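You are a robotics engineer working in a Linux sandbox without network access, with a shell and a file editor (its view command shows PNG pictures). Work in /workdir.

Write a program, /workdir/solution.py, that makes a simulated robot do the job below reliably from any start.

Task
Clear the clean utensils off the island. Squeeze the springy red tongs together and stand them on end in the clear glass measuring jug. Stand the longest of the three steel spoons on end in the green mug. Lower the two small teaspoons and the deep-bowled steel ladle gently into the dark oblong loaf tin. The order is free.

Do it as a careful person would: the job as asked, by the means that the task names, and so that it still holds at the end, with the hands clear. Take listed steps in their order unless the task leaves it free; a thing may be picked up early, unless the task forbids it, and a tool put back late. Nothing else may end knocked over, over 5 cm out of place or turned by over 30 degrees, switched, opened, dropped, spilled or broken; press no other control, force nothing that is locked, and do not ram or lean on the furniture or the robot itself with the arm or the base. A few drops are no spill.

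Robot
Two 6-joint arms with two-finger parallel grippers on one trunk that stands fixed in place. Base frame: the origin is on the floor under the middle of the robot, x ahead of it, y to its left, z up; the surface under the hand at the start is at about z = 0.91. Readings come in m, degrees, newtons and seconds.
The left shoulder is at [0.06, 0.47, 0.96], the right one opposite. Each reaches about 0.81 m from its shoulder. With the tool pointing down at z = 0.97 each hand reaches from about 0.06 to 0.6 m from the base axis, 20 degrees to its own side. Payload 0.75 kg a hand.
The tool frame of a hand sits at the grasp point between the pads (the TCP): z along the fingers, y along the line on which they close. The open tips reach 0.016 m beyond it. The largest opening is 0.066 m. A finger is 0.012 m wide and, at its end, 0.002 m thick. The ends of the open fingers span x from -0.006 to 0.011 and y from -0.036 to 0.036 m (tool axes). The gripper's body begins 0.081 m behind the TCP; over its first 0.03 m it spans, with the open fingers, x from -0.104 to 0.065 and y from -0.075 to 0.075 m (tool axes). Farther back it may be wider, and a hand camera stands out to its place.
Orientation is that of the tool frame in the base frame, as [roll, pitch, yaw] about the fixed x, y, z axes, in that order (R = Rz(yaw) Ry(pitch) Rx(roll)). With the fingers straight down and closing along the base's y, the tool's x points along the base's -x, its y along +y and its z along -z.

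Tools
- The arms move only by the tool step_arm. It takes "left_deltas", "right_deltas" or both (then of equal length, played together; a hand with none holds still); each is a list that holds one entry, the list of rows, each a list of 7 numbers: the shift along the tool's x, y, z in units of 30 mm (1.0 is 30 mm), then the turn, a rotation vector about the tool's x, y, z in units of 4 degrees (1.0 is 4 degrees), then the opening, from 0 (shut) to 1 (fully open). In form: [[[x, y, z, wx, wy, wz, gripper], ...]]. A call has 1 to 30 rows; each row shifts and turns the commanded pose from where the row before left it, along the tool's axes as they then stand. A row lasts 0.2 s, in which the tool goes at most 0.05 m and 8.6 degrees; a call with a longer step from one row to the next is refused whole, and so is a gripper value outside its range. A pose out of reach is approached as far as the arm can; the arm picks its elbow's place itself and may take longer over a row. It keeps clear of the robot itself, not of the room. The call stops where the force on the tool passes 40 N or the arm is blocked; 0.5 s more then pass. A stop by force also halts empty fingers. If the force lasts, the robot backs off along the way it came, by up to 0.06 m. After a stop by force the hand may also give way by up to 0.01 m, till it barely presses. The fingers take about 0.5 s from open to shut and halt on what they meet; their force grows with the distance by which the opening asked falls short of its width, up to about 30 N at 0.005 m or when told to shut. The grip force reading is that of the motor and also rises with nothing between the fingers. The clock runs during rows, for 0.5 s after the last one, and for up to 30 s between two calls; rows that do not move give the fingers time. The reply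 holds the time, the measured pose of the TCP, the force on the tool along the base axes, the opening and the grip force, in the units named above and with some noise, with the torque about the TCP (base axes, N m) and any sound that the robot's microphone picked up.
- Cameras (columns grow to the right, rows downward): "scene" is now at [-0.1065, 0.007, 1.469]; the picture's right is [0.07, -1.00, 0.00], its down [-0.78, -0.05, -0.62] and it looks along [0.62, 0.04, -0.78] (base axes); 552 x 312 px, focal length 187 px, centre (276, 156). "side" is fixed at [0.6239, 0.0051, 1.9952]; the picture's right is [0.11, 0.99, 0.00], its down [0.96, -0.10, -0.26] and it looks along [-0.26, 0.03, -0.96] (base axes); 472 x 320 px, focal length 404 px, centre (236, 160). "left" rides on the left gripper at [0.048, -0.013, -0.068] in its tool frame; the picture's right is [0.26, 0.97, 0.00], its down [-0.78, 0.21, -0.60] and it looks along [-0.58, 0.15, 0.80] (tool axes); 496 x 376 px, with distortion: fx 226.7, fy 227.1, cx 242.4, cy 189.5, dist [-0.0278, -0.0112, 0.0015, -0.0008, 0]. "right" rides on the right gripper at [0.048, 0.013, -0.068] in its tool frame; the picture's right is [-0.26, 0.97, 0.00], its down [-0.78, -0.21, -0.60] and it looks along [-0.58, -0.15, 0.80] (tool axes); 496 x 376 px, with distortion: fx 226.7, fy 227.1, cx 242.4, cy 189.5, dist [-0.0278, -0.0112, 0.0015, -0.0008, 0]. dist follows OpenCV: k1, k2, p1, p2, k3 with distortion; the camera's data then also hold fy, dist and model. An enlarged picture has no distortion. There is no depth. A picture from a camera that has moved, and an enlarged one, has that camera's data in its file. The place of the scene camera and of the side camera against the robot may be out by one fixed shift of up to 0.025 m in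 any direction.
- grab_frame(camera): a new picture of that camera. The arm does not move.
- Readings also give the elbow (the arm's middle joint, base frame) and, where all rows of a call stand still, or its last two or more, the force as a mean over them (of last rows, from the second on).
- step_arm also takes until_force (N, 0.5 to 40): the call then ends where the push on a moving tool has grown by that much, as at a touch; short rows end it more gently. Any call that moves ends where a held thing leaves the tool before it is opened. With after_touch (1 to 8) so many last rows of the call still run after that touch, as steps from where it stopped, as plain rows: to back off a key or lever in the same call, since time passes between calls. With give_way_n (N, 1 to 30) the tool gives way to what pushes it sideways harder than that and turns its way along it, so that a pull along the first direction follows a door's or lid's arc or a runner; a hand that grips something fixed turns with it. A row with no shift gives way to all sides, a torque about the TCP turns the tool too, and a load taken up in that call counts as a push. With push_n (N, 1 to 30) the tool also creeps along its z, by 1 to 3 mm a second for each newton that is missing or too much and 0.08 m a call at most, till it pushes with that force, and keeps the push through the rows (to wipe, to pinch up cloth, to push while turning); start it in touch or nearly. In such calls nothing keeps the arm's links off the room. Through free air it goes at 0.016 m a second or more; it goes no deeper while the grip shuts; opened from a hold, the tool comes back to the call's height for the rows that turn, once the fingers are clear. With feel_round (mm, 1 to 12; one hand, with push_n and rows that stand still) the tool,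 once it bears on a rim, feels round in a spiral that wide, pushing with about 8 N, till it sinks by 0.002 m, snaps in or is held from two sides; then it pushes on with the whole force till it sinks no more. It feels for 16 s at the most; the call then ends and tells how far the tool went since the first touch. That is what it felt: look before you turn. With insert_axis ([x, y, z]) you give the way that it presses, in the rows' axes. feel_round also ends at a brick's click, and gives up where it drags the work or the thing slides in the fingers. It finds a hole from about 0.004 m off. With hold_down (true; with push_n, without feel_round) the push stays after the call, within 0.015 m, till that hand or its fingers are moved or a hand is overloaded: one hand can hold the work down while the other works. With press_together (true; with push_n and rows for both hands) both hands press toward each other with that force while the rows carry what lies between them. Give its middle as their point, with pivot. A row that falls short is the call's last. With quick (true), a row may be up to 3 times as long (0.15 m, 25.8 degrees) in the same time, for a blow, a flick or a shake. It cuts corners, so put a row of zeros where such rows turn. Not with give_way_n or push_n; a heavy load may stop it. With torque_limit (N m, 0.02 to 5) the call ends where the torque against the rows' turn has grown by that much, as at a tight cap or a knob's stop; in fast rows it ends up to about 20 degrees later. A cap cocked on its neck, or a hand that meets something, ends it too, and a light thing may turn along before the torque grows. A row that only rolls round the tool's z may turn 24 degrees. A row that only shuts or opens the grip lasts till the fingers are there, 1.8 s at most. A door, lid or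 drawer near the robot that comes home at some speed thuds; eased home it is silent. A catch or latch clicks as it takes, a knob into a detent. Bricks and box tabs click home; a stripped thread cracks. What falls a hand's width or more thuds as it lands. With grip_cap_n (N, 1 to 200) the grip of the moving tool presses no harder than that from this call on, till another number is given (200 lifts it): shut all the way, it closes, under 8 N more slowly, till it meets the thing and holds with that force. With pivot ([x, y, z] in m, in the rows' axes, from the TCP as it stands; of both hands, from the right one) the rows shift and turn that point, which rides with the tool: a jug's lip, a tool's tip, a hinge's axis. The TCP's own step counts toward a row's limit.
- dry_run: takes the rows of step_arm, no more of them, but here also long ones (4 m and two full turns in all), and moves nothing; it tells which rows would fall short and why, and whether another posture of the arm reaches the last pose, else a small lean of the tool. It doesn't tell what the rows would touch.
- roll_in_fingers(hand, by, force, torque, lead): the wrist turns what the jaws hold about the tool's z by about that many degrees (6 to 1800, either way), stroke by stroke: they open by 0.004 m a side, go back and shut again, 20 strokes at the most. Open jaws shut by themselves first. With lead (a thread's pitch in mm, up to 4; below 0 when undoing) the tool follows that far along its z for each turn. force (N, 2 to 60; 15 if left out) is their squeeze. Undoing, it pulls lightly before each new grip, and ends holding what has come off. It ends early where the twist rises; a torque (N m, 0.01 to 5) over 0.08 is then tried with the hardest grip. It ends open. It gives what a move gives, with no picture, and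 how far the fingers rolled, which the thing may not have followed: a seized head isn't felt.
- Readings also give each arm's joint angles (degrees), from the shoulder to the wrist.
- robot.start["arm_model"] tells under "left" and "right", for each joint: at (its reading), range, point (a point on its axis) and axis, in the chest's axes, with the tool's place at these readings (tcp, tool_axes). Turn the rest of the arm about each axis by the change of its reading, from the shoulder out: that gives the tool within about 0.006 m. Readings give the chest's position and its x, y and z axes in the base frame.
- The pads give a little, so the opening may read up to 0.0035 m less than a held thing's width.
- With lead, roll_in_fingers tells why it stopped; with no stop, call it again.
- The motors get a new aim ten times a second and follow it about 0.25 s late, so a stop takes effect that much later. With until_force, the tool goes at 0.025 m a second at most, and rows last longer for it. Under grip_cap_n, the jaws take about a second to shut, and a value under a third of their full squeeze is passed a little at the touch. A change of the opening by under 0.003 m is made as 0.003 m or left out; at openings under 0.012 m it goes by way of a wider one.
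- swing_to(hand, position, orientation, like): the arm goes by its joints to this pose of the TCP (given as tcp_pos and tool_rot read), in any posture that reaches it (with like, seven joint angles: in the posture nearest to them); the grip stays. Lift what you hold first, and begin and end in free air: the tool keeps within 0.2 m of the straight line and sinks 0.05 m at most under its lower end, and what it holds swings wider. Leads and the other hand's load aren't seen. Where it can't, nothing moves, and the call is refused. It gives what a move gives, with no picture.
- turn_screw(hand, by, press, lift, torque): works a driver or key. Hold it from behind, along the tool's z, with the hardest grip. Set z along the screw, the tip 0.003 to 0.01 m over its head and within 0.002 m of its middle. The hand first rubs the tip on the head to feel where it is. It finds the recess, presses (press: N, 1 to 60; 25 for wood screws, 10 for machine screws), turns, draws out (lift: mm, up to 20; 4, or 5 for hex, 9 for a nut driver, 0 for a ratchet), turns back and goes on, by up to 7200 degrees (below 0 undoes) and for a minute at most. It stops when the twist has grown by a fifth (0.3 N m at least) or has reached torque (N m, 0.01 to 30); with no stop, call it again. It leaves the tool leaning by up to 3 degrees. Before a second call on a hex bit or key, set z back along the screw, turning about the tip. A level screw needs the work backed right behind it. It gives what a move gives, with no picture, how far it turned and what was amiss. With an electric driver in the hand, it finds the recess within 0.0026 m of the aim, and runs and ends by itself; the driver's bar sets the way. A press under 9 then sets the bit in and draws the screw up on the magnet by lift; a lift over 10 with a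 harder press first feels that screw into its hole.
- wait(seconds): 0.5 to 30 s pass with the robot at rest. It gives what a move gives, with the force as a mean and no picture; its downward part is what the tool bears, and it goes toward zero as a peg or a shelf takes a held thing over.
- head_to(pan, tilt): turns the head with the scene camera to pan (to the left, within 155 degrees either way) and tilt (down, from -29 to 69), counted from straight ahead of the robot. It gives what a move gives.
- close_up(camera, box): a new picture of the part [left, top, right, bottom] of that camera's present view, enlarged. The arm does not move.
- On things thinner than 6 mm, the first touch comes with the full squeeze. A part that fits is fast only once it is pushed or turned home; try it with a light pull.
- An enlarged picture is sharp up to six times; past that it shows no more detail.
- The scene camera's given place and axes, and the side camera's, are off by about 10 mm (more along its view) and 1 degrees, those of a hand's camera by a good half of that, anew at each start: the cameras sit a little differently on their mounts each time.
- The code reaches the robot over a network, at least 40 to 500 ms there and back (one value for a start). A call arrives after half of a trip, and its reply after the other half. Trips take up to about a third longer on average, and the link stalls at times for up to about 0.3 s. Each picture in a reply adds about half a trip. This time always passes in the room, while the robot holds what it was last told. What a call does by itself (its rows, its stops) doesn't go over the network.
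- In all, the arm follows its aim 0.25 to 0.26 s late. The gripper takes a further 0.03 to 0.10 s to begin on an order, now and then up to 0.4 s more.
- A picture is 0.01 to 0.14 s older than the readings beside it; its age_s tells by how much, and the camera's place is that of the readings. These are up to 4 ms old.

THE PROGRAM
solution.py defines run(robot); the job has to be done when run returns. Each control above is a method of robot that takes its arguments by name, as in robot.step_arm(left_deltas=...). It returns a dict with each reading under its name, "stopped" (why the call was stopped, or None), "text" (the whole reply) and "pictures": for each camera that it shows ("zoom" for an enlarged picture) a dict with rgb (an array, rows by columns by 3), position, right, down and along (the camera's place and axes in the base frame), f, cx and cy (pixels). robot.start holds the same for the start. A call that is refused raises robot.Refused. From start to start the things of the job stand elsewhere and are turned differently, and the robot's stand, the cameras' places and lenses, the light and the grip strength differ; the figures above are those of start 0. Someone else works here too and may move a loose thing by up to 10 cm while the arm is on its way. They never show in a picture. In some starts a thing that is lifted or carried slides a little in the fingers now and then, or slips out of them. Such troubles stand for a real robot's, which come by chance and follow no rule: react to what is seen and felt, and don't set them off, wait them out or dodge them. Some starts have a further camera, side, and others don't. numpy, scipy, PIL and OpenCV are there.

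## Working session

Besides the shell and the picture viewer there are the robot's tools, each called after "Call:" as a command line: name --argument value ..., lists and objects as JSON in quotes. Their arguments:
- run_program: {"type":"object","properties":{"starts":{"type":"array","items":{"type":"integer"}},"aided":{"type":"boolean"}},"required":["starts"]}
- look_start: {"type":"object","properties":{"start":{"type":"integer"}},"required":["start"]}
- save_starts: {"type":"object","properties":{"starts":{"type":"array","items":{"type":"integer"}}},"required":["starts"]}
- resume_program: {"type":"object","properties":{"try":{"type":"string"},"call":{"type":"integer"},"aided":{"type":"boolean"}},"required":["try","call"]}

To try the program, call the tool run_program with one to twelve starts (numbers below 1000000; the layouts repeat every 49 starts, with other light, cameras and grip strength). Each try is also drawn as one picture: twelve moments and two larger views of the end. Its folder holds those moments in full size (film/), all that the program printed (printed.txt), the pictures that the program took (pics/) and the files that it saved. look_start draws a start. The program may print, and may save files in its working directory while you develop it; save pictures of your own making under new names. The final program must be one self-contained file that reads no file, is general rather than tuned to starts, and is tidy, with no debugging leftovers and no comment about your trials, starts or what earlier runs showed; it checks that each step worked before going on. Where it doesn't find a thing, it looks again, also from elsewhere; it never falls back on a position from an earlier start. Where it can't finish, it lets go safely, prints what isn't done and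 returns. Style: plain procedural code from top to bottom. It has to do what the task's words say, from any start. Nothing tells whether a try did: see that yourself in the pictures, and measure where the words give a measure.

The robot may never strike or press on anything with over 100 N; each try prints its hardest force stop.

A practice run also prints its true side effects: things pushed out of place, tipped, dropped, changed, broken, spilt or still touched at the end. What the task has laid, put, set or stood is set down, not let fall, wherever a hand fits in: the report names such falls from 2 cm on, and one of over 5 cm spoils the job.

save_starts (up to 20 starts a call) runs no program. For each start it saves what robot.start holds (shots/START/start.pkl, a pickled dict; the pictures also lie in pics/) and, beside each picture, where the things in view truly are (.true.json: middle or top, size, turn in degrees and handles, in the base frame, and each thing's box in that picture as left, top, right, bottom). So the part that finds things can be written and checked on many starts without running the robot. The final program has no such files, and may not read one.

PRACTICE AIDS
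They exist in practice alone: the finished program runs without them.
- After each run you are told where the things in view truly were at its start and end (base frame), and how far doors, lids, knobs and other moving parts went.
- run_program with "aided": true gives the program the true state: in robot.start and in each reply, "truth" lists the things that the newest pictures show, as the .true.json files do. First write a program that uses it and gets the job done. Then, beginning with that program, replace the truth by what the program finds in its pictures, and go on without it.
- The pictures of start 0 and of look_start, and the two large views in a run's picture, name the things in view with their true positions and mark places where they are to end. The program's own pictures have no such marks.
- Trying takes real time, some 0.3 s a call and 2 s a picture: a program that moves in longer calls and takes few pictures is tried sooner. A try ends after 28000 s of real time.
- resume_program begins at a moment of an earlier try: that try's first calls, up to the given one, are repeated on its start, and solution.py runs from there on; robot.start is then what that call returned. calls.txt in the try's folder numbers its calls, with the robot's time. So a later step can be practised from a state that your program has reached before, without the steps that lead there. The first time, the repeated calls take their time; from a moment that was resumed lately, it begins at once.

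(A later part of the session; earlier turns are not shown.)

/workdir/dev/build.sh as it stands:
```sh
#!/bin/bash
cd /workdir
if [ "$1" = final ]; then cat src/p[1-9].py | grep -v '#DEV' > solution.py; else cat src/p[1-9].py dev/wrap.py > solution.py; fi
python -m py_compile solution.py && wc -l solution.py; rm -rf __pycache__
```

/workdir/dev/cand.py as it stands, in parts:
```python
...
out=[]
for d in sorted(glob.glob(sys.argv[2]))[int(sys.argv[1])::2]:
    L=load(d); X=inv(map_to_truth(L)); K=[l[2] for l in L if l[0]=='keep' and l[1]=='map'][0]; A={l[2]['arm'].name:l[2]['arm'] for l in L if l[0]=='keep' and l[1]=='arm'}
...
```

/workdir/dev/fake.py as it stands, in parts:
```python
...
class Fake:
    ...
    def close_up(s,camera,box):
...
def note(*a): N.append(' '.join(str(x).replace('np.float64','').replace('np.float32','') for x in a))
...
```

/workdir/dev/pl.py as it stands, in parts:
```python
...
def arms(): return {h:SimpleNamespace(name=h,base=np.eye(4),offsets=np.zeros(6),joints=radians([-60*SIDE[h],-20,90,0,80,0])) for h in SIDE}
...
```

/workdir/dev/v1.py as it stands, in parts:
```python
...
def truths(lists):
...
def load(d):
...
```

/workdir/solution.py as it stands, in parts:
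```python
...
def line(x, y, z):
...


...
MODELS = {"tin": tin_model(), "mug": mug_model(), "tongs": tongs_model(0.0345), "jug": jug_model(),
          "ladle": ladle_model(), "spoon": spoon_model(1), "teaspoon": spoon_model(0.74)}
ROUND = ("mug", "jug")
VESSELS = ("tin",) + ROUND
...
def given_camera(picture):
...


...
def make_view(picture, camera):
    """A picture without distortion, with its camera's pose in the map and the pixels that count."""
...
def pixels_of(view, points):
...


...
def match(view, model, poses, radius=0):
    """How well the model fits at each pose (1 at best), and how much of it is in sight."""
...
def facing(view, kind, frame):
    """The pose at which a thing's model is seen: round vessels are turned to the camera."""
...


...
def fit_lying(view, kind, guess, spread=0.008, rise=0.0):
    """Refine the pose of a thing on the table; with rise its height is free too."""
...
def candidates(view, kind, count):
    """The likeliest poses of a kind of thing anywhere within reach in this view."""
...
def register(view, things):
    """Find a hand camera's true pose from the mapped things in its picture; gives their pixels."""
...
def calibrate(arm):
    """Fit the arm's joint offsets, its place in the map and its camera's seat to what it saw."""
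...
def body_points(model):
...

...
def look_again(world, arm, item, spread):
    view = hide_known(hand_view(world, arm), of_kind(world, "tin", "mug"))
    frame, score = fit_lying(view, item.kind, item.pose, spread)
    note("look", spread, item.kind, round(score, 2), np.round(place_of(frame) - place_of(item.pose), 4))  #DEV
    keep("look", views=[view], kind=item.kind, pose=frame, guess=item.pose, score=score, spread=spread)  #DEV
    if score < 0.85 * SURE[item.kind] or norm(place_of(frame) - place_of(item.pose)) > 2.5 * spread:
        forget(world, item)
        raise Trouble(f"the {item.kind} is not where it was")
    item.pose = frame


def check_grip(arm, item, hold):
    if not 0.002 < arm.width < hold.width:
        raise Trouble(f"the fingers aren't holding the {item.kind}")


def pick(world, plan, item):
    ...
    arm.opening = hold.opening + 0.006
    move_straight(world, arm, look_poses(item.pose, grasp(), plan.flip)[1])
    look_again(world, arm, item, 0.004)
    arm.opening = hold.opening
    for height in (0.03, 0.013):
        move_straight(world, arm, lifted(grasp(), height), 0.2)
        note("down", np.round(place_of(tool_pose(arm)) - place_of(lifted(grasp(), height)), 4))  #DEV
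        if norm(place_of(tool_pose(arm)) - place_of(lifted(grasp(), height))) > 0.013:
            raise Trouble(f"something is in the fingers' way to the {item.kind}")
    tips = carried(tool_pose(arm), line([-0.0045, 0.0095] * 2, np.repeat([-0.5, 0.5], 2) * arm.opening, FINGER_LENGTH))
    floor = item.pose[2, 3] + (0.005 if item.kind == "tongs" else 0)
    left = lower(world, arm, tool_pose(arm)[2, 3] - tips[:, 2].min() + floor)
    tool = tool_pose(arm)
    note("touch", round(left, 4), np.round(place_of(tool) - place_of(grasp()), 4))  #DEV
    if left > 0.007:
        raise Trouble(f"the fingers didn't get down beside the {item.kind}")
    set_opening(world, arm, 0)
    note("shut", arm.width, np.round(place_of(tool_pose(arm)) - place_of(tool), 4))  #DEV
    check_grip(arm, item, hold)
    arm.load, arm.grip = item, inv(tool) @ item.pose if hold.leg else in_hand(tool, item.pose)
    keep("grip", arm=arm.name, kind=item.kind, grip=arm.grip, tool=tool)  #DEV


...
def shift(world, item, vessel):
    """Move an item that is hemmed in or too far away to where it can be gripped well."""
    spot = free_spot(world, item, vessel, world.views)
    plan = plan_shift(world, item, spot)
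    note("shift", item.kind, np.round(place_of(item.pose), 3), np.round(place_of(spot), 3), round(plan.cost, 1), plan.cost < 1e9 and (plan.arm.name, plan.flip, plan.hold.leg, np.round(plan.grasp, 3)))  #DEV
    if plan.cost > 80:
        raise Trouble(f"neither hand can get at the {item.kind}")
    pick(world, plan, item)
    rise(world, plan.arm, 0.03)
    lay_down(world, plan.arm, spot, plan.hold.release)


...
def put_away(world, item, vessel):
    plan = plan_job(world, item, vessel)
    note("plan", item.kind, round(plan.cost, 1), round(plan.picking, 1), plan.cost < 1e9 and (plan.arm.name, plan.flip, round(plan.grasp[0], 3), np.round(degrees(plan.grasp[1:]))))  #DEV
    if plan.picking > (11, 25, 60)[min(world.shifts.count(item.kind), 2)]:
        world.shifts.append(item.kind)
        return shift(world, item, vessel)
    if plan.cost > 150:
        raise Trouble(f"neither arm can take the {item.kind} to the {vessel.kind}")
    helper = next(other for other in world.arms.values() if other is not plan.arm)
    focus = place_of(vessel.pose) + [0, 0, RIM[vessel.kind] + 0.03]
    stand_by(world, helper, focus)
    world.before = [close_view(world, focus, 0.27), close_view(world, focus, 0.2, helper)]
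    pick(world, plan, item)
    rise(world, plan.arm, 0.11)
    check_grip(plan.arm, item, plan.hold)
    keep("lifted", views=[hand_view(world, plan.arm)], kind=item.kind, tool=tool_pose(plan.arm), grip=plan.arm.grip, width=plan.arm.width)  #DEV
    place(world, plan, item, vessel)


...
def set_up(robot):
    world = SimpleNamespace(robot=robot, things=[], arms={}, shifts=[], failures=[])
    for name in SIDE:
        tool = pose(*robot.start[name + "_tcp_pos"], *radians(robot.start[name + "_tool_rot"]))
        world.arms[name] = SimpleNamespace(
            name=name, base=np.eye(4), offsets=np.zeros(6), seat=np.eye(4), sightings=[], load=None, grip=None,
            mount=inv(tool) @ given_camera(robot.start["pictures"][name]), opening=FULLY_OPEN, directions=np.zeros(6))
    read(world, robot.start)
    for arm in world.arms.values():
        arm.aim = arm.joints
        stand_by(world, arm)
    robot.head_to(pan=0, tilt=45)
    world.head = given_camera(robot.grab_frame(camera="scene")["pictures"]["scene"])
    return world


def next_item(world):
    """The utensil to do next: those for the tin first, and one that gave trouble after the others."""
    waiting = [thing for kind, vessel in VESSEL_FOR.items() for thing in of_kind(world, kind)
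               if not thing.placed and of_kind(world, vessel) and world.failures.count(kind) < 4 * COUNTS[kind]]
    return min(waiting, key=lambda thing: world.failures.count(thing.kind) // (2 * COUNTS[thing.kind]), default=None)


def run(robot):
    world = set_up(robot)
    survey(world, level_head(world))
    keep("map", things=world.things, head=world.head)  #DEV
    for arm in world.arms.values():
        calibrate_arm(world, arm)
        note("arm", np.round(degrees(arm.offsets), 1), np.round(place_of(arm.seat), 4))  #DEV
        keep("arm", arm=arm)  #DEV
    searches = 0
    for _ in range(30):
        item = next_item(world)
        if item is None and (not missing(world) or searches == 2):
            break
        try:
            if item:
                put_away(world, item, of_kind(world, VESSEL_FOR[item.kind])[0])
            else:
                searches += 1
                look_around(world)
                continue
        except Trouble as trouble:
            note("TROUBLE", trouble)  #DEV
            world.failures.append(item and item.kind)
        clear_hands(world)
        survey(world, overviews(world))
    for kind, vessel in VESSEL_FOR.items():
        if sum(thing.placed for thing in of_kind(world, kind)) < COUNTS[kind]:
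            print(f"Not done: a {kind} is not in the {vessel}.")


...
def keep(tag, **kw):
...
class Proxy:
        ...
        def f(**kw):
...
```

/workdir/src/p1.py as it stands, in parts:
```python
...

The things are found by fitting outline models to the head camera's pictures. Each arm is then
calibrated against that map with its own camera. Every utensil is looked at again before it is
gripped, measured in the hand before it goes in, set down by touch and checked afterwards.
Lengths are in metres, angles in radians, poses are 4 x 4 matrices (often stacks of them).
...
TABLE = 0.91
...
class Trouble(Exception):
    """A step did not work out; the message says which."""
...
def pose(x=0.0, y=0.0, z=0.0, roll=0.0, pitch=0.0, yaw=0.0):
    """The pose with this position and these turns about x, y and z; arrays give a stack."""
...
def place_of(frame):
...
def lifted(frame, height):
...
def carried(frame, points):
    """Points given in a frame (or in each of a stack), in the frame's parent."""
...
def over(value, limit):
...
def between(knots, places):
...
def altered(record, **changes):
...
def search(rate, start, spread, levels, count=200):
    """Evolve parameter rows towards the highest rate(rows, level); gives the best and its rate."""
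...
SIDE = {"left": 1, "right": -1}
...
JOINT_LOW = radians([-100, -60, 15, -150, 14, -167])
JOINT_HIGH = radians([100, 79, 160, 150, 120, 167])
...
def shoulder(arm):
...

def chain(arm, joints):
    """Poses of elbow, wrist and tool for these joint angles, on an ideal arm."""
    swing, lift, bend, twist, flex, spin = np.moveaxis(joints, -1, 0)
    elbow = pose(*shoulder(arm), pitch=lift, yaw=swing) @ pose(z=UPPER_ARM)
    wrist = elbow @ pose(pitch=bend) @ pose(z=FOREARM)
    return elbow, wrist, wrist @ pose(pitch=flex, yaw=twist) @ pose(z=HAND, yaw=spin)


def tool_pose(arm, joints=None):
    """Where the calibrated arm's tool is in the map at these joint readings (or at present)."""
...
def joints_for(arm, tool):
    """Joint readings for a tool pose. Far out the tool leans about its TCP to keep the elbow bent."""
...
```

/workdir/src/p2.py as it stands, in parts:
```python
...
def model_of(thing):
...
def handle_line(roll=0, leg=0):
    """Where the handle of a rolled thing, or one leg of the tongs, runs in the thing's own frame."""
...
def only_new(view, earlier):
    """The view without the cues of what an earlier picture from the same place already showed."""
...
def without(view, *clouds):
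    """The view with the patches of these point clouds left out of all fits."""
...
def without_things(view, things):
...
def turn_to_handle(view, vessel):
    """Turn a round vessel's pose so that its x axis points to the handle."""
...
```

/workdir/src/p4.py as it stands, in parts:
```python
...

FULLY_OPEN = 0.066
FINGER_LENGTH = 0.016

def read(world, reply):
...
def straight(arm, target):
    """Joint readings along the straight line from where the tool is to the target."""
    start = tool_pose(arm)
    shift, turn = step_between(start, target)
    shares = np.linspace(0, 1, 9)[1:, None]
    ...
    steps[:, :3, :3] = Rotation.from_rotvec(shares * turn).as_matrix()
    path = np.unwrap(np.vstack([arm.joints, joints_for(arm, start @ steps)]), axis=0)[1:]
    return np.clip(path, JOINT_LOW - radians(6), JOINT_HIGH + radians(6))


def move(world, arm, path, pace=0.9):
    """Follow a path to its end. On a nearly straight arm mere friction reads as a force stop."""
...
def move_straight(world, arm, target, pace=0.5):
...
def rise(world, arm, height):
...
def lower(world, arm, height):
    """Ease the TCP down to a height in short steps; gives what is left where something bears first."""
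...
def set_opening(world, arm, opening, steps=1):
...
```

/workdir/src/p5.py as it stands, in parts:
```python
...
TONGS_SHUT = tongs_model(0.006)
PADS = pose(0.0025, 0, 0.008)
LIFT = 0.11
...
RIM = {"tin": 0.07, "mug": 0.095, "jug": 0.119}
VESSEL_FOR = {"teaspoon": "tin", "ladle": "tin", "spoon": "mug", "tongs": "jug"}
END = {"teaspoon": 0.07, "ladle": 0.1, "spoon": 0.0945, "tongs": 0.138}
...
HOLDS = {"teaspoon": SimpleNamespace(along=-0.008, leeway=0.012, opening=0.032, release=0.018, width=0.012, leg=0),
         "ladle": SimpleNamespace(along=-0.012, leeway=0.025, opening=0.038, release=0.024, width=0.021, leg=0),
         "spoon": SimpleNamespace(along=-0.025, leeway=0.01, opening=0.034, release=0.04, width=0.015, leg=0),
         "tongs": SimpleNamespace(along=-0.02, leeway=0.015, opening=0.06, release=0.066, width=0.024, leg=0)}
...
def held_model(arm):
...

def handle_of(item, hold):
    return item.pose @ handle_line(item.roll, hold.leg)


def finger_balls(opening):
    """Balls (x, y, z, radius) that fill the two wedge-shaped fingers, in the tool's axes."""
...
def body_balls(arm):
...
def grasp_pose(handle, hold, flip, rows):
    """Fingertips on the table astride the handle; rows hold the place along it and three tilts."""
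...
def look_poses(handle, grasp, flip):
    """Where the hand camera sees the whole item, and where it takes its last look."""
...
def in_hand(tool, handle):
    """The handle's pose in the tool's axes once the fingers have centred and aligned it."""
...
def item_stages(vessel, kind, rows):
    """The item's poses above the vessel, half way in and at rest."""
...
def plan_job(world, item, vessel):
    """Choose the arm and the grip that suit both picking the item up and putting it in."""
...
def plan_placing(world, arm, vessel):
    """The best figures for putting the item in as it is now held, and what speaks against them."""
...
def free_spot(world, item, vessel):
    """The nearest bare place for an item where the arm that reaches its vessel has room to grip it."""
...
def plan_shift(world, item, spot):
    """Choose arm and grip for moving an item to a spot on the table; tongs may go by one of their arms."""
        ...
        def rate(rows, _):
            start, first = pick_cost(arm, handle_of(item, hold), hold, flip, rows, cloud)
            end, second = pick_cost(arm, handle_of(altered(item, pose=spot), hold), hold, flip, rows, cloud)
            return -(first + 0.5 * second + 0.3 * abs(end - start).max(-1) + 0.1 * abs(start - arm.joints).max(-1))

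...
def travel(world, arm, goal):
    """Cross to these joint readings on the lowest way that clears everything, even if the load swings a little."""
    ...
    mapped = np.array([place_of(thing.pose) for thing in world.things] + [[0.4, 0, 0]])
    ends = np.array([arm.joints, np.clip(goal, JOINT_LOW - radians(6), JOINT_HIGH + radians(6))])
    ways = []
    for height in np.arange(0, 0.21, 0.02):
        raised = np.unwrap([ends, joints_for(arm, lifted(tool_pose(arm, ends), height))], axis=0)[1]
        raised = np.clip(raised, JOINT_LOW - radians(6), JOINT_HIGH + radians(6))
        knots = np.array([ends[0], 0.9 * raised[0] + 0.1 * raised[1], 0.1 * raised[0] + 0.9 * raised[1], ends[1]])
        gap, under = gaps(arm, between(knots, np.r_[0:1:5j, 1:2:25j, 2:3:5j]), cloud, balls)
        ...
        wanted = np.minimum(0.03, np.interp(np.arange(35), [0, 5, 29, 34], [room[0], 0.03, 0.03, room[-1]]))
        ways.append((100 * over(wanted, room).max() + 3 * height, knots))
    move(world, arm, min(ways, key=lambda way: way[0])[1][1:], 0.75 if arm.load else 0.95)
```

```bash
cd /workdir && python - <<'E'
s=open('src/p5.py').read()
s=s.replace('''    ways = []
    for height in np.arange(0, 0.21, 0.02):
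        raised = np.unwrap([ends, joints_for(arm, lifted(tool_pose(arm, ends), height))], axis=0)[1]
        raised = np.clip(raised, JOINT_LOW - radians(6), JOINT_HIGH + radians(6))
''','''    tools, ways = tool_pose(arm, ends), []
    x, y, _ = (shoulder(arm) - place_of(tools)).T
    for height, inward in product(np.arange(0, 0.21, 0.02), (0, 0.15)):
        raised = joints_for(arm, pose(inward * x, inward * y, height) @ tools)
        raised = within_range(np.unwrap([ends, raised], axis=0)[1])
''')
s=s.replace("np.clip(goal, JOINT_LOW - radians(6), JOINT_HIGH + radians(6))","within_range(goal)")
s=s.replace("+ 3 * height, knots))","+ 3 * (height + inward), knots))")
open('src/p5.py','w').write(s)
s=open('src/p4.py').read()
s=s.replace('''    path = np.unwrap(np.vstack([arm.joints, joints_for(arm, start @ steps)]), axis=0)[1:]
    return np.clip(path, JOINT_LOW - radians(6), JOINT_HIGH + radians(6))
''','''    return within_range(np.unwrap(np.vstack([arm.joints, joints_for(arm, start @ steps)]), axis=0)[1:])
''')
open('src/p4.py','w').write(s)
s=open('src/p1.py').read()
s=s.replace('''def chain(arm, joints):''','''def within_range(joints):
    """Plans keep to JOINT_LOW and JOINT_HIGH; corrections on the way may go a little further."""
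    return np.clip(joints, JOINT_LOW - radians(6), JOINT_HIGH + radians(6))


def chain(arm, joints):''')
open('src/p1.py','w').write(s)
E
cat > src/p6.py <<'E'
# ---------------------------------------------------------------- looking

COUNTS = {"tin": 1, "mug": 1, "tongs": 1, "jug": 1, "ladle": 1, "spoon": 1, "teaspoon": 2}
SURE = {"tin": 0.5, "mug": 0.52, "tongs": 0.42, "jug": 0.36, "ladle": 0.48, "spoon": 0.55, "teaspoon": 0.46}
# Postures of the right arm from which its camera surveys the table; the first angle counts from
# the direction of the things. The left arm mirrors them.
SURVEY_POSTURES = radians([[0, 6, 64, 0, 106, -20], [33, 13, 64, -41, 86, -80], [-32, 24, 52, 50, 81, 115],
                           [-8, -10, 99, 38, 29, 119], [0, 15, 67, 0, 38, 160]])


def hand_camera(arm):
    return tool_pose(arm) @ arm.mount @ arm.seat


def without_fingers(view, arm):
    return without(view, *[carried(tool_pose(arm), [
        [0.0025 + edge * (0.012 + 0.25 * back), side * (arm.width / 2 + out), 0.021 - back]
        for back in (0, 0.08) for edge in (-1, 1) for out in (-0.004, 0.008 + 0.3 * back)]) for side in (-1, 1)])


def without_arm(view, arm):
    elbow, wrist, tool = (arm.base @ frame for frame in chain(arm, arm.joints + arm.offsets))
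    links = np.array([shoulder(arm), place_of(elbow), place_of(wrist), place_of(tool @ pose(z=-0.14))])
    balls = np.vstack([finger_balls(arm.width), body_balls(arm)])
    centres = np.vstack([carried(tool, balls[:, :3]), between(links, np.linspace(0, 3, 40))])
    radii, seen = np.r_[balls[:, 3] * 1.25 + 0.005, np.full(40, 0.045)], view.seen.copy()
    for pixel, radius, depth in zip(pixels_of(view, centres), radii, carried(inv(view.camera), centres)[:, 2]):
        if depth > 0.1:
            cv2.circle(seen, pixel.astype(int).tolist(), int(view.focal * radius / depth), 0, -1)
    return altered(view, seen=seen)


def take_view(world, arm=None, box=None):
    """A picture from the head or from an arm's camera, whole or enlarged, with the robot left out."""
    name, camera = (arm.name, hand_camera(arm)) if arm else ("scene", world.head)
    if box:
        view = make_view(world.robot.close_up(camera=name, box=box)["pictures"]["zoom"], camera)
    else:
        view = make_view(world.robot.grab_frame(camera=name)["pictures"][name], camera)
    for each in world.arms.values():
        view = without_fingers(view, each) if each is arm else without_arm(view, each)
    return altered(view, arm=arm, box=box, credit=0.0)


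def close_view(world, point, half_width, arm=None):
    """An enlarged picture round a point."""
    lens = world.robot.start["pictures"][arm.name if arm else "scene"]
    size = np.array(lens["rgb"].shape[1::-1])
    local = carried(inv(hand_camera(arm) if arm else world.head), [point])[0]
    half = np.clip(half_width * lens["f"] / max(local[2], 0.05) / size[0], 1 / 12, 0.49) * size
    middle = np.clip([lens["cx"], lens["cy"]] + lens["f"] * local[:2] / max(local[2], 0.05), half, size - half)
    return take_view(world, arm, [int(round(value)) for value in np.r_[middle - half, middle + half]])


def retaken(world, views):
    return [take_view(world, view.arm, view.box) for view in views]


def of_kind(world, *kinds):
    return [thing for thing in world.things if thing.kind in kinds]


def missing(world):
    return [kind for kind, count in COUNTS.items() for _ in range(count - len(of_kind(world, kind)))]


def forget(world, thing):
    world.things = [other for other in world.things if other is not thing]
    world.last_seen.append(place_of(thing.pose))


def collides(world, thing):
    """Whether a thing lying here would reach into the mug or the jug."""
    body = carried(thing.pose, body_points(model_of(thing)))[:, :2]
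    return any(norm(body - vessel.pose[:2, 3], axis=1).min() < 0.028 for vessel in of_kind(world, *ROUND))


def find(world, kind, views):
    """Search these views for one more thing of a kind; the likely places get a closer look."""
    guesses = [(guess.score + view.credit, guess, view) for view in views
               for guess in candidates(without_things(view, world.things), kind, 4)
               if guess.score > 0.6 * SURE[kind] and not collides(world, guess)]
    fits = []
    for promise, guess, view in sorted(guesses, key=lambda entry: -entry[0]):
        if len(fits) == 3 or any(fit.score > promise + 0.06 for fit in fits):
            break
        if any(norm(place_of(guess.pose - fit.pose)) < 0.015 and guess.pose[:3, 0] @ fit.pose[:3, 0] > 0.9 for fit in fits):
            continue
        close = close_view(world, place_of(guess.pose) + [0, 0, RIM.get(kind, 0.02) / 2], 0.23, view.arm)
        close = without_things(close, world.things)
        fits.append(fit_lying(close, guess, 0.004))
        fits[-1].score += view.credit
        if kind in ROUND:
            turn_to_handle(close, fits[-1])
    best = max(fits, key=lambda fit: fit.score, default=None)
    note("find", kind, views[0].arm and views[0].arm.name, sorted([round(g[0], 2) for g in guesses])[::-1][:4], [round(f.score, 2) for f in fits], best and (np.round(place_of(best.pose), 3), best.roll))  #DEV
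    if best and best.score > SURE[kind]:
        world.things.append(best)


def level_head(world):
    """Take the first overviews, and the head camera's true height from the size at which it sees the tin."""
    world.first_views = [close_view(world, [0.5, y, TABLE], 0.47) for y in (-0.2, 0.2)]
    guesses = [guess for view in world.first_views for guess in candidates(view, "tin", 2)]
    if guesses:
        guess = max(guesses, key=lambda guess: guess.score)
        view = close_view(world, place_of(guess.pose) + [0, 0, 0.05], 0.23)
        fit = max((fit_lying(view, guess, 0.006, 0.025) for _ in range(4)), key=lambda fit: fit.score)
        note("level", round(fit.score, 2), round(fit.pose[2, 3] - TABLE, 4))  #DEV
        if fit.score > SURE["tin"]:
            world.head = lifted(world.head, TABLE - fit.pose[2, 3])


def is_there(view, thing):
    """Whether the thing is at its mapped place, as far as this view can tell."""
    fit = fit_lying(view, thing, 0.003, least=0.4)
    in_sight = match(view, model_of(thing), facing(view, thing.kind, thing.pose))[1]
    shift = norm(place_of(handle_of(fit, HOLDS["spoon"]) - handle_of(thing, HOLDS["spoon"])))
    note("there", thing.kind, round(fit.score, 2), round(in_sight, 2), round(shift, 4))  #DEV
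    return in_sight < 0.4 or (fit.score > 0.75 * SURE[thing.kind] and shift < 0.01)


def survey(world):
    """Bring the map up to date. What was moved or dropped shows as new, which counts in its favour."""
    world.views = retaken(world, world.first_views)
    for thing in [thing for thing in world.things if not thing.placed]:
        covers = [other for other in world.things if other is not thing and thing.kind not in VESSELS
                  and (other.placed or other.kind in ("tin", "mug"))]
        view = max(world.views, key=lambda view: match(view, model_of(thing), facing(view, thing.kind, thing.pose))[1])
        if not is_there(without_things(view, covers), thing):
            forget(world, thing)
    changes = [altered(only_new(view, first), credit=0.1) for view, first in zip(world.views, world.first_views)]
    for kind in missing(world):
        find(world, kind, world.views + changes)


def take_sighting(world, arm):
    view = take_view(world, arm)
    points, quality = register(view, [thing for thing in world.things if not thing.placed])
    note("sighting", arm.name, round(quality, 2), len(points), np.round(place_of(view.camera) - place_of(hand_camera(arm)), 4))  #DEV
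    if quality > 0.29 and len(points) >= 10:
        local = carried(inv(view.camera), points)
        arm.sightings.append((arm.joints, points, local[:, :2] / local[:, 2:]))
        calibrate(arm)


def calibrate_arm(world, arm):
    middle = np.mean([place_of(thing.pose) for thing in world.things] + [[0.45, 0.2 * SIDE[arm.name], 0]], 0)
    bearing, mirror = np.arctan2(*(middle - shoulder(arm))[1::-1]), -SIDE[arm.name]
    for posture in SURVEY_POSTURES * [mirror, 1, 1, mirror, 1, mirror] + [bearing, 0, 0, 0, 0, 0]:
        move(world, arm, [posture], 0.95)
        take_sighting(world, arm)
    stand_by(world, arm)
    take_sighting(world, arm)


def hover_over(world, arm, point):
    """Hold the hand camera high over a point, or as near to that as the arm comes."""
    way = np.asarray(point)[:2] - shoulder(arm)[:2]
    bearing, distance = np.arctan2(way[1], way[0]), np.clip(norm(way) - 0.08, 0.25, 0.48)
    tool = pose(*shoulder(arm)[:2], yaw=bearing) @ pose(distance, 0, TABLE + 0.22, roll=pi, yaw=pi)
    arm.opening = FULLY_OPEN
    travel(world, arm, np.clip(joints_for(arm, tool @ pose(pitch=radians(15))), JOINT_LOW, JOINT_HIGH))


def look_around(world):
    """Search with the hand cameras for what the head camera can't find, first where things were last seen."""
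    for x, y, *_ in world.last_seen[:-3:-1] + [(0.5, -0.3), (0.5, 0.3), (0.45, -0.05), (0.45, 0.05), (0.3, -0.15), (0.3, 0.15)]:
        if missing(world):
            arm, other = (world.arms[name] for name in sorted(SIDE, key=lambda name: -SIDE[name] * y))
            stand_by(world, other)
            hover_over(world, arm, [x, y])
            view = take_view(world, arm)
            for kind in missing(world):
                find(world, kind, [view])


def stand_by(world, arm, watched=(0.5, 0.0, TABLE)):
    """Wait at the side, out of the head camera's view, with the hand camera on a point."""
    spot = np.array([0.3, 0.44 * SIDE[arm.name], 1.23])
    x, y, z = watched - spot
    tool = pose(*spot, pitch=pi / 2 + np.arctan2(-z, np.hypot(x, y)) + radians(30), yaw=np.arctan2(y, x))
    tool = tool @ pose(roll=radians(10) * SIDE[arm.name])
    goal = np.clip(joints_for(arm, tool), JOINT_LOW, JOINT_HIGH)
    arm.opening = FULLY_OPEN
    if abs(goal - arm.joints).max() > radians(7):
        travel(world, arm, goal)


E
cat > src/p7.py <<'E'
# ---------------------------------------------------------------- picking and placing

def look_again(world, arm, item, spread):
    view = without_things(take_view(world, arm), of_kind(world, "tin", "mug"))
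    fit = fit_lying(view, item, spread, least=0.3)
    shift = norm(place_of(handle_of(fit, HOLDS["spoon"]) - handle_of(item, HOLDS["spoon"])))
    note("look", spread, item.kind, round(fit.score, 2), fit.roll, np.round(place_of(fit.pose - item.pose), 4))  #DEV
    keep("look", views=[view], kind=item.kind, pose=fit.pose, roll=fit.roll, guess=item.pose, guess_roll=item.roll, score=fit.score, spread=spread)  #DEV
    if fit.score < 0.7 * SURE[item.kind] or shift > 2.5 * spread:
        forget(world, item)
        raise Trouble(f"the {item.kind} is not where it was")
    item.pose, item.roll = fit.pose, fit.roll


def check_grip(arm, item, hold):
    if not (0.008 if item.kind == "tongs" and not hold.leg else EMPTY) < arm.width < hold.width:
        raise Trouble(f"the fingers aren't holding the {item.kind}")


def pick(world, plan, item):
    """Home in on the item with the hand camera, feel for the table and shut the fingers on the handle."""
    arm, hold = plan.arm, plan.hold

    def grasp():
        return grasp_pose(handle_of(item, hold), hold, plan.flip, plan.grasp)

    travel(world, arm, joints_for(arm, look_poses(item.pose, grasp(), plan.flip)[0]))
    look_again(world, arm, item, 0.01)
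    arm.opening = hold.opening + 0.006
    move_straight(world, arm, look_poses(item.pose, grasp(), plan.flip)[1])
    look_again(world, arm, item, 0.004)
    arm.opening = hold.opening
    for height in (0.03, 0.013):
        move_straight(world, arm, lifted(grasp(), height), 0.2)
        note("down", np.round(place_of(tool_pose(arm)) - place_of(lifted(grasp(), height)), 4))  #DEV
        if norm(place_of(tool_pose(arm) - lifted(grasp(), height))) > 0.013:
            raise Trouble(f"something is in the fingers' way to the {item.kind}")
    tips = carried(tool_pose(arm), line([-0.0045, 0.0095] * 2, np.repeat([-0.5, 0.5], 2) * arm.opening, FINGER_LENGTH))
    floor = TABLE + (0.005 if item.kind == "tongs" else -0.001)
    left = lower(world, arm, tool_pose(arm)[2, 3] - tips[:, 2].min() + floor)
    tool = tool_pose(arm)
    note("touch", round(left, 4), np.round(place_of(tool) - place_of(grasp()), 4))  #DEV
    if left > 0.009:
        raise Trouble(f"the fingers didn't get down beside the {item.kind}")
    set_opening(world, arm, 0)
    note("shut", arm.width, np.round(place_of(tool_pose(arm)) - place_of(tool), 4))  #DEV
    check_grip(arm, item, hold)
    handle = in_hand(tool, handle_of(item, hold))
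    if item.kind == "ladle":
        item.roll = 0 if arm.width > 0.007 else np.copysign(1.45, item.roll)
    arm.load, arm.hold, arm.picked_at, arm.grip = item, hold, tool, handle @ inv(handle_line(item.roll, hold.leg))
    keep("grip", arm=arm.name, kind=item.kind, grip=arm.grip, tool=tool)  #DEV


def measure_grip(arm, views, earlier):
    """See from outside how the load has slid or swung in the fingers; gives how far its ends have moved."""
    check_grip(arm, arm.load, arm.hold)
    changes = [only_new(view, before) for view, before in zip(views, earlier)]
    model, tool, grip = held_model(arm), tool_pose(arm), arm.grip
    model = model[(model[:, 7] > 0) | (abs(model[:, 1]) < 0.012)]
    spread = np.array([0.012, 0.003, 0.003, 0.3])

    def grips(rows):
        slide, aside, out, swing = np.moveaxis(rows, -1, 0)
        return PADS @ pose(0, aside, out, pitch=swing) @ inv(PADS) @ grip @ pose(slide)

    def rate(rows, radius):
        doubt = 0.02 * ((rows / spread)[:, :3] ** 2).sum(-1) + 0.15 * abs(rows[:, 3])
        return sum(match(view, model, tool @ grips(rows), radius)[0] for view in changes) - doubt

    best, score = search(rate, np.outer(np.linspace(-1.2, 1.2, 9), [0, 0, 0, 1]), spread, [6] * 4 + [3] * 6, 600)
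    gain = score - rate(np.zeros((1, 4)), 3)[0]
    if gain > 0.05:
        arm.grip = grips(best)
    moved = norm(carried(arm.grip, model[:, :3]) - carried(grip, model[:, :3]), axis=1).max()
    note("held", arm.load.kind, arm.width, round(score, 2), round(gain, 2), np.round(best * [1000, 1000, 1000, 57.3]), round(moved, 4))  #DEV
    keep("held", views=views, before=earlier, kind=arm.load.kind, roll=arm.load.roll, tool=tool, grip=grip, fit=arm.grip, score=score, gain=gain)  #DEV
    return moved


def let_go(world, arm, opening):
    arm.load = None
    set_opening(world, arm, opening, 4)


def lay_down(world, arm, rest):
    """Put what the hand holds on the table, with the tool at this pose."""
    if norm(place_of(rest - tool_pose(arm))[:2]) > 0.02:
        travel(world, arm, joints_for(arm, lifted(rest, 0.05)))
    move_straight(world, arm, lifted(rest, 0.014), 0.25)
    lower(world, arm, rest[2, 3] + 0.001)
    let_go(world, arm, arm.hold.release)
    rise(world, arm, LIFT)


def shift(world, item, vessel):
    """Move an item that is hemmed in or too far away to where it can be gripped well."""
    spot = free_spot(world, item, vessel)
    plan = plan_shift(world, item, spot)
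    note("shift", item.kind, np.round(place_of(item.pose), 3), np.round(place_of(spot), 3), round(plan.cost, 1), plan.cost < 1e9 and (plan.arm.name, plan.flip, plan.hold.leg, np.round(plan.grasp, 3)))  #DEV
    if plan.cost > 80:
        raise Trouble(f"neither hand can get at the {item.kind}")
    pick(world, plan, item)
    rise(world, plan.arm, 0.03)
    check_grip(plan.arm, item, plan.hold)
    lay_down(world, plan.arm, spot @ inv(plan.arm.grip))
    item.pose = spot


def bring_over(world, arm, vessel, earlier):
    """Hold the load just above the vessel, however it lies in the fingers; gives the figures for putting it in."""
    for _ in range(4):
        figures, cost = plan_placing(world, arm, vessel)
        note("placing", round(cost, 1), np.round(figures, 3))  #DEV
        if cost > 150:
            break
        travel(world, arm, joints_for(arm, item_stages(vessel, arm.load.kind, figures)[0] @ inv(arm.grip)))
        views = retaken(world, earlier)
        moved = measure_grip(arm, views, earlier)
        if not any(is_there(view, vessel) for view in views):
            forget(world, vessel)
            raise Trouble(f"the {vessel.kind} is not where it was")
        if moved < 0.015:
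            return figures
    raise Trouble(f"the {arm.load.kind} lies badly in the fingers")


def put_in(world, arm, vessel, figures):
    """Lower the load until it bears, let go and draw the fingers back."""
    item, hold = arm.load, arm.hold
    above, halfway, rest = item_stages(vessel, item.kind, figures) @ inv(arm.grip)
    for tool in (above, halfway, lifted(rest, 0.016)):
        move_straight(world, arm, tool, 0.22)
        check_grip(arm, item, hold)
        note("in", np.round(place_of(tool_pose(arm) - tool), 4), arm.upward_force, arm.width)  #DEV
    left = lower(world, arm, rest[2, 3] - 0.006)
    note("set down", round(left, 4), np.round(place_of(tool_pose(arm)) - place_of(rest), 4), arm.width)  #DEV
    if left > 0.032:
        move_straight(world, arm, above, 0.3)
        raise Trouble(f"the {item.kind} doesn't go down into the {vessel.kind}")
    item.pose, item.placed = tool_pose(arm) @ arm.grip, True
    let_go(world, arm, hold.release)
    move_straight(world, arm, lifted(tool_pose(arm), LIFT) if vessel.kind == "tin" else tool_pose(arm) @ pose(z=-0.07), 0.3)


def check_inside(world, item, vessel, figures, views):
    """Find the item where it has come to rest in the vessel."""
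    model = model_of(item)
    if vessel.kind in ROUND:
        model = model[model[:, 0] < END[item.kind] - RIM[vessel.kind] - 0.01]

    def rate(rows, radius):
        scores, in_sight = np.sum([match(view, model, item_stages(vessel, item.kind, rows)[2], radius, 0) for view in views], 0)
        return scores / np.maximum(in_sight, 0.25)

    best, score = search(rate, figures, [1.2, 0.12, 0.12] if vessel.kind in ROUND else [0.012, 0.012, 0.04, 0.3, 0.12], [6, 6, 3, 3, 3, 1, 1], 600)
    item.pose = item_stages(vessel, item.kind, best)[2]
    note("inside", item.kind, round(score, 2), np.round(best - figures, 3))  #DEV
    keep("inside", views=views, kind=item.kind, roll=item.roll, vessel=vessel, pose=item.pose, figures=figures, score=score)  #DEV
    if score < 0.15:
        forget(world, item)
        raise Trouble(f"the {item.kind} isn't to be seen in the {vessel.kind}")


def put_away(world, item, vessel):
    plan = plan_job(world, item, vessel)
    note("plan", item.kind, round(plan.cost, 1), round(plan.picking, 1), plan.cost < 1e9 and (plan.arm.name, plan.flip, round(plan.grasp[0], 3), np.round(degrees(plan.grasp[1:]))))  #DEV
    if plan.picking > (11, 25, 60)[min(world.shifts.count(item.kind), 2)]:
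        world.shifts.append(item.kind)
        shift(world, item, vessel)
        return
    if plan.cost > 150:
        raise Trouble(f"neither arm can take the {item.kind} to the {vessel.kind}")
    arm, helper = sorted(world.arms.values(), key=lambda arm: arm is not plan.arm)
    spots = place_of(item.pose) + [0, 0, LIFT], place_of(vessel.pose) + [0, 0, RIM[vessel.kind] + 0.03]
    stand_by(world, helper, np.mean(spots, 0))
    over_item, over_vessel = ([close_view(world, spot, 0.27), close_view(world, spot, 0.2, helper)] for spot in spots)
    pick(world, plan, item)
    rise(world, arm, LIFT)
    measure_grip(arm, retaken(world, over_item), over_item)
    figures = bring_over(world, arm, vessel, over_vessel)
    put_in(world, arm, vessel, figures)
    if vessel.kind == "tin":
        set_opening(world, arm, FULLY_OPEN)
        check_inside(world, item, vessel, figures, [take_view(world, arm)])
    else:
        stand_by(world, arm)
        check_inside(world, item, vessel, figures, list(map(only_new, retaken(world, over_vessel), over_vessel)))


def clear_hand(world, arm):
    """Put back what the hand still holds and take the arm out of the way."""
    if arm.load and arm.width > EMPTY:
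        rise(world, arm, over(TABLE + 0.12, tool_pose(arm)[2, 3]))
        lay_down(world, arm, arm.picked_at)
    elif arm.load:
        arm.load.pose = tool_pose(arm)
        forget(world, arm.load)
        arm.load = None
    if arm.opening < 0.01:
        set_opening(world, arm, arm.width + 0.014)
    if tool_pose(arm)[2, 3] < TABLE + 0.1:
        rise(world, arm, TABLE + 0.13 - tool_pose(arm)[2, 3])
    stand_by(world, arm)


def attempt(world, step, *arguments):
    """Carry out a step; tells whether it went through, and says why if it didn't."""
    try:
        step(world, *arguments)
    except (Trouble, world.robot.Refused) as trouble:
        note("TROUBLE", trouble)  #DEV
        print(f"Setback: {trouble}.")
        return False
    return True


def clear_hands(world):
    for arm in sorted(world.arms.values(), key=lambda arm: arm.load is None):
        for _ in range(3):
            if attempt(world, clear_hand, arm):
                break


def set_up(robot):
    world = SimpleNamespace(robot=robot, things=[], arms={}, shifts=[], failures=[], last_seen=[])
    for name in SIDE:
        tool = pose(*robot.start[name + "_tcp_pos"], *radians(robot.start[name + "_tool_rot"]))
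        world.arms[name] = SimpleNamespace(
            name=name, base=np.eye(4), offsets=np.zeros(6), seat=np.eye(4), sightings=[], load=None,
            mount=inv(tool) @ given_camera(robot.start["pictures"][name]), opening=FULLY_OPEN, directions=np.zeros(6))
    read(world, robot.start)
    for arm in world.arms.values():
        arm.aim = arm.joints
    clear_hands(world)
    robot.head_to(pan=0, tilt=45)
    world.head = given_camera(robot.grab_frame(camera="scene")["pictures"]["scene"])
    return world


def next_item(world):
    """The utensil to do next: those for the tin first, and one that gave trouble after the others."""
    waiting = [thing for kind, vessel in VESSEL_FOR.items() for thing in of_kind(world, kind)
               if not thing.placed and of_kind(world, vessel) and world.failures.count(kind) < 5 * COUNTS[kind]]
    return min(waiting, key=lambda thing: world.failures.count(thing.kind) // (2 * COUNTS[thing.kind]), default=None)


def run(robot):
    world = set_up(robot)
    level_head(world)
    survey(world)
    keep("map", things=world.things, head=world.head)  #DEV
    for arm in world.arms.values():
        for _ in range(2):
            if len(arm.sightings) < 4:
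                attempt(world, calibrate_arm, arm)
                clear_hands(world)
        note("arm", np.round(degrees(arm.offsets), 1), np.round(place_of(arm.seat), 4))  #DEV
        keep("arm", arm=arm)  #DEV
    searches = 0
    for _ in range(40):
        item = next_item(world)
        if item:
            if not attempt(world, put_away, item, of_kind(world, VESSEL_FOR[item.kind])[0]):
                world.failures.append(item.kind)
        elif missing(world) and searches < 3:
            searches += 1
            attempt(world, look_around)
        else:
            break
        clear_hands(world)
        if item:
            survey(world)
    for kind, vessel in VESSEL_FOR.items():
        if sum(thing.placed for thing in of_kind(world, kind)) < COUNTS[kind]:
            print(f"Not done: a {kind} is not in the {vessel}.")
E
python - <<'E'
s=open('/workdir/src/p4.py').read()
s=s.replace("FULLY_OPEN = 0.066\n","FULLY_OPEN, EMPTY = 0.066, 0.0006\n")
open('/workdir/src/p4.py','w').write(s)
s=open('/workdir/src/p5.py').read()
s=s.replace('''def handle_of(item, hold):
    return item.pose @ handle_line(item.roll, hold.leg)
''','''def handle_of(thing, leg=0):
    return thing.pose @ handle_line(thing.roll, leg)
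''').replace("handle_of(item, hold)","handle_of(item, hold.leg)").replace("pose=spot), hold)","pose=spot), hold.leg)")
open('/workdir/src/p5.py','w').write(s)
for f in('p6','p7'):
    s=open(f'/workdir/src/{f}.py').read()
    s=s.replace(', HOLDS["spoon"])',')').replace("handle_of(item, hold)","handle_of(item, hold.leg)")
    open(f'/workdir/src/{f}.py','w').write(s)
E
dev/build.sh; python -m pyflakes solution.py 2>&1 | head; cat dev/fake.py
```

```text
1391 solution.py
python3.13: No module named pyflakes
# survey on recorded pictures
exec(open('dev/v1.py').read())
class Fake:
    def __init__(s,L):
        s.start=L[0][2]; s.Z=[l[2]['pictures']['zoom'] for l in L if l[0]=='close_up' and l[1]['camera']=='scene']; s.base=[l[2]['pictures']['scene'] for l in L if l[0]=='grab_frame' and l[1]['camera']=='scene'][0]
    def close_up(s,camera,box):
        # stitch from the recorded zooms
        b=s.base; k=552/(box[2]-box[0]); p=dict(b,f=b['f']*k,cx=(b['cx']-box[0])*k,cy=(b['cy']-box[1])*k); out=np.zeros((312,552,3),np.uint8)
        for z in sorted([b]+s.Z,key=lambda z:z['f']):
            a=p['f']/z['f']; M=np.array([[a,0,p['cx']-.5-a*(z['cx']-.5)],[0,a,p['cy']-.5-a*(z['cy']-.5)]])
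            im=z['rgb'] if a>0.7 else cv2.GaussianBlur(z['rgb'],(0,0),0.35/a)
            m=cv2.warpAffine(np.ones(im.shape[:2],np.float32),M,(552,312))>.999; out[m]=cv2.warpAffine(im,M,(552,312),flags=cv2.INTER_CUBIC,borderMode=cv2.BORDER_REPLICATE)[m]
        p['rgb']=out; return {'pictures':{'zoom':p}}
def note(*a): N.append(' '.join(str(x).replace('np.float64','').replace('np.float32','') for x in a))
CAM=pickle.load(open('dev/cam006.pkl','rb'))
for d in sorted(glob.glob('runs/006_start*'))[int(sys.argv[1])::2]:
    s=int(d.split('start')[1]); L=pickle.load(open(d+'/log.pkl','rb')); T=truths([l[2].get('truth',[]) for l in L]); N=[]; t0=time.time()
    r=Fake(L); w=SimpleNamespace(robot=r,things=[],head=given_camera(r.base)); survey(w,level_head(w))
    A=np.array([place_of(t.pose) for t in w.things]); M=[min([u for u in T if u.kind==t.kind],key=lambda u:norm(place_of(u.pose-t.pose))) for t in w.things]; Bm=np.array([place_of(u.pose) for u in M])
    e=(A-Bm)[:,:2]; a=(Bm-Bm.mean(0))[:,:2]; e-=e.mean(0); th=(a[:,0]*e[:,1]-a[:,1]*e[:,0]).sum()/(a*a).sum(); e-=th*a[:,::-1]*[-1,1]
    print(s,'%.0fs'%(time.time()-t0),'missing',missing(w),'err',norm(e,axis=1)*1000,'yaw',np.array([degrees(step_between(t.pose,u.pose)[1][2]) for t,u in zip(w.things,M) if t.kind not in VESSELS]))
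    if len(sys.argv)>2 and s in eval(sys.argv[2]): print('\n'.join(N))
```

```bash
cd /workdir && export OMP_NUM_THREADS=1 OPENBLAS_NUM_THREADS=1 && python - <<'E'
s=open('src/p7.py').read()
a=s.index("def measure_grip"); b=s.index("def let_go")
s=s[:a]+'''def measure_grip(arm, views, earlier):
    """See from outside how the load has slid or swung in the fingers; gives how far it has moved."""
    item, tool, grip = arm.load, tool_pose(arm), arm.grip
    check_grip(arm, item, arm.hold)
    changes = [only_new(view, before) for view, before in zip(views, earlier)]
    spread, fits = np.array([0.012, 0.003, 0.003, 0.3]), []
    for roll in [roll for roll in MODELS[item.kind] if abs(roll) == abs(item.roll)]:
        model = TONGS_SHUT if item.kind == "tongs" else MODELS[item.kind][roll]
        model = model[(model[:, 7] > 0) | (abs(model[:, 1]) < 0.012)]

        def grips(rows):
            slide, aside, out, swing = np.moveaxis(rows, -1, 0)
            handle = grip @ handle_line(item.roll) @ pose(slide)
            return PADS @ pose(0, aside, out, pitch=swing) @ inv(PADS) @ handle @ inv(handle_line(roll))

        def rate(rows, radius):
            doubt = 0.02 * ((rows / spread)[:, :3] ** 2).sum(-1) + 0.15 * abs(rows[:, 3])
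            return sum(match(view, model, tool @ grips(rows), radius)[0] for view in changes) - doubt

        best, score = search(rate, np.outer(np.linspace(-1.2, 1.2, 9), [0, 0, 0, 1]), spread, [6] * 4 + [3] * 6, 600)
        note("held", item.kind, roll, arm.width, round(score, 2), round(rate(np.zeros((1, 4)), 3)[0], 2), np.round(best * [1000, 1000, 1000, 57.3]))  #DEV
        fits.append((score, grips(best), roll))
        if roll == item.roll:
            fits.append((rate(np.zeros((1, 4)), 3)[0] + 0.05, grip, roll))
    _, arm.grip, item.roll = max(fits, key=lambda fit: fit[0])
    keep("held", views=views, before=earlier, kind=item.kind, roll=item.roll, tool=tool, grip=grip, fit=arm.grip, score=score)  #DEV
    return norm(carried(arm.grip - grip, body_points(held_model(arm))), axis=1).max()


'''+s[b:]
open('src/p7.py','w').write(s)
s=open('src/p6.py').read()
s=s.replace('''    for thing in [thing for thing in world.things if not thing.placed]:
        covers''','''    filled = [VESSEL_FOR[thing.kind] for thing in of_kind(world, "spoon", "tongs") if thing.placed]
    for thing in [thing for thing in world.things if not thing.placed and thing.kind not in filled]:
        covers''')
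open('src/p6.py','w').write(s)
s=open('dev/fake.py').read()
s=s.replace("w=SimpleNamespace(robot=r,things=[],head=given_camera(r.base)); survey(w,level_head(w))","w=SimpleNamespace(robot=r,things=[],head=given_camera(r.base),arms={},last_seen=[]); level_head(w); survey(w)")
s=s.replace("if t.kind not in VESSELS]))","if t.kind!='tin']),'score',np.array([round(t.score*100) for t in w.things]),[t.roll for t in w.things if t.roll])")
s=s.replace("CAM=pickle.load(open('dev/cam006.pkl','rb'))\n","").replace("glob.glob('runs/006_start*')","glob.glob(sys.argv[2])").replace("len(sys.argv)>2 and s in eval(sys.argv[2])","len(sys.argv)>3 and s in eval(sys.argv[3])")
s=s.replace("T=truths([l[2].get('truth',[]) for l in L]);","T=truths([l[2].get('truth',[]) for l in L[:12] if l[0]!='keep']);").replace("for l in L if l[0]=='close_up' and","for l in L[:22] if l[0]=='close_up' and")
open('dev/fake.py','w').write(s)
E
(python dev/fake.py 0 'runs/00[68]_*' > /tmp/a.txt 2>&1 & python dev/fake.py 1 'runs/00[68]_*' > /tmp/b.txt 2>&1; wait); cat /tmp/a.txt /tmp/b.txt
```

```text
0 40s missing [] err [1.6 1.3 2.3 4.2 3.5 1.3 1.5 0.6] yaw [   3.4   -0.9 -173.1    0.7   -0.4    0.    -0.9] score [77 85 79 64 58 72 70 74] []
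13 33s missing [] err [2.4 1.8 2.4 5.6 1.1 1.5 1.8 2.2] yaw [   8.6   -1.  -161.6    1.7   -1.2   -0.2   -0.7] score [76 87 83 58 66 56 71 76] []
2 25s missing [] err [3.6 1.7 1.5 1.9 3.5 0.4 1.1 1.7] yaw [  -7.     0.3 -176.3   -0.6    1.5    0.5    0.3] score [76 85 71 63 68 73 74 63] []
25 28s missing [] err [2.8 0.1 2.3 4.5 2.3 0.6 1.7 1.8] yaw [ -14.6   -0.  -161.6   -0.4   -0.8   -0.8   -0.8] score [73 83 65 59 65 62 75 67] []
41 29s missing [] err [3.1 2.1 2.3 3.7 1.5 1.6 0.8 1.9] yaw [  -5.4   -0.4 -179.2    0.7    0.5    0.2    0.5] score [75 84 82 58 65 59 76 63] []
6 27s missing [] err [3.5 1.1 1.1 0.7 1.7 0.5 0.8 3.5] yaw [  -7.2    0.7 -178.6    3.3    1.     1.4    0.5] score [79 85 97 56 66 73 74 73] []
0 26s missing [] err [2.2 2.6 3.4 5.  3.3 1.5 2.5 1.3] yaw [   0.5   -1.  -173.1    0.3   -0.7   -0.    -0.5] score [77 88 82 65 61 74 67 76] []
16 23s missing ['spoon'] err [0.4 1.5 2.5 1.3 3.4 1.3 1.9] yaw [ 17.    2.9 175.5  -1.2   0.8   1.3] score [73 90 89 58 58 71 68] []
20 31s missing [] err [1.5 1.9 1.3 3.  3.7 1.4 1.7 1.1] yaw [  -1.2    0.9 -178.8   -2.2   -0.7   -0.6   -0.9] score [77 87 43 62 62 79 66 72] []
27 32s missing [] err [2.4 4.1 1.4 3.5 4.5 2.1 2.5 2.6] yaw [  -1.2   -0.8 -164.5   -1.8   -0.3   -0.9   -0.5] score [78 88 78 56 63 75 71 62] []
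41 25s missing [] err [3.8 3.9 1.7 3.7 2.9 1.5 1.  3. ] yaw [  -5.4   -0.5 -179.2    1.4    0.5   -0.2    0.5] score [75 87 82 58 65 59 73 62] []
1 38s missing [] err [1.4 1.3 2.  2.9 2.8 0.9 1.7 1.4] yaw [  12.     0.3 -176.4    2.3    0.6    0.4    0.4] score [79 86 73 61 64 67 69 67] []
16 35s missing ['spoon'] err [0.4 1.7 2.3 2.1 3.  1.1 1.7] yaw [  17.     2.8 -161.6   -0.4    1.     1.2] score [73 86 91 59 59 71 67] []
20 25s missing [] err [1.6 1.7 2.5 3.9 2.5 0.8 1.3 1. ] yaw [ -1.2   1.5 178.3  -1.2  -0.4  -0.7  -1.1] score [78 85 43 63 60 79 65 71] []
33 27s missing [] err [4.1 1.3 3.4 4.5 2.2 1.3 1.2 0.8] yaw [ 30.   -0.4 -30.3   0.4  -1.2  -0.8  -0.6] score [66 89 73 60 64 68 70 70] []
43 29s missing ['tongs'] err [1.4 1.8 3.2 1.6 1.6 1.9 1.3] yaw [ 16.  178.3   4.4  -0.1  -0.3   0.1] score [76 90 63 66 76 63 70] []
7 24s missing [] err [3.5 2.8 0.9 2.6 4.  0.9 1.2 3.9] yaw [ -4.2  -0.  178.3   2.4   1.1   1.1  -0.1] score [81 88 99 62 68 73 70 75] []
15 24s missing ['spoon'] err [2.7 1.2 1.3 1.1 4.3 1.6 0.5] yaw [  -0.8   -0.2 -178.8    2.4    0.3    0. ] score [75 87 79 62 59 67 69] []
2 23s missing [] err [3.4 1.4 1.3 2.6 3.7 0.9 1.1 0.7] yaw [  -1.2    0.8 -173.4   -0.8    1.1    0.8    0.1] score [76 89 72 65 65 73 73 64] []
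25 29s missing [] err [3.3 1.5 3.6 3.  2.6 1.7 1.9 1.1] yaw [ -11.7   -0.4 -167.3    1.4   -0.8   -0.8   -0.5] score [73 88 65 60 63 63 72 69] []
33 29s missing [] err [3.5 1.5 2.9 5.3 2.4 1.8 0.6 1. ] yaw [  30.    -0.6 -172.5    0.4   -1.1   -0.6   -0.9] score [66 90 72 58 62 70 70 69] []
43 27s missing ['tongs'] err [0.8 1.2 3.6 0.8 1.7 1.4 1.1] yaw [ 16.  -45.1   4.1   0.   -0.3  -0. ] score [76 92 63 66 60 65 73] []
```

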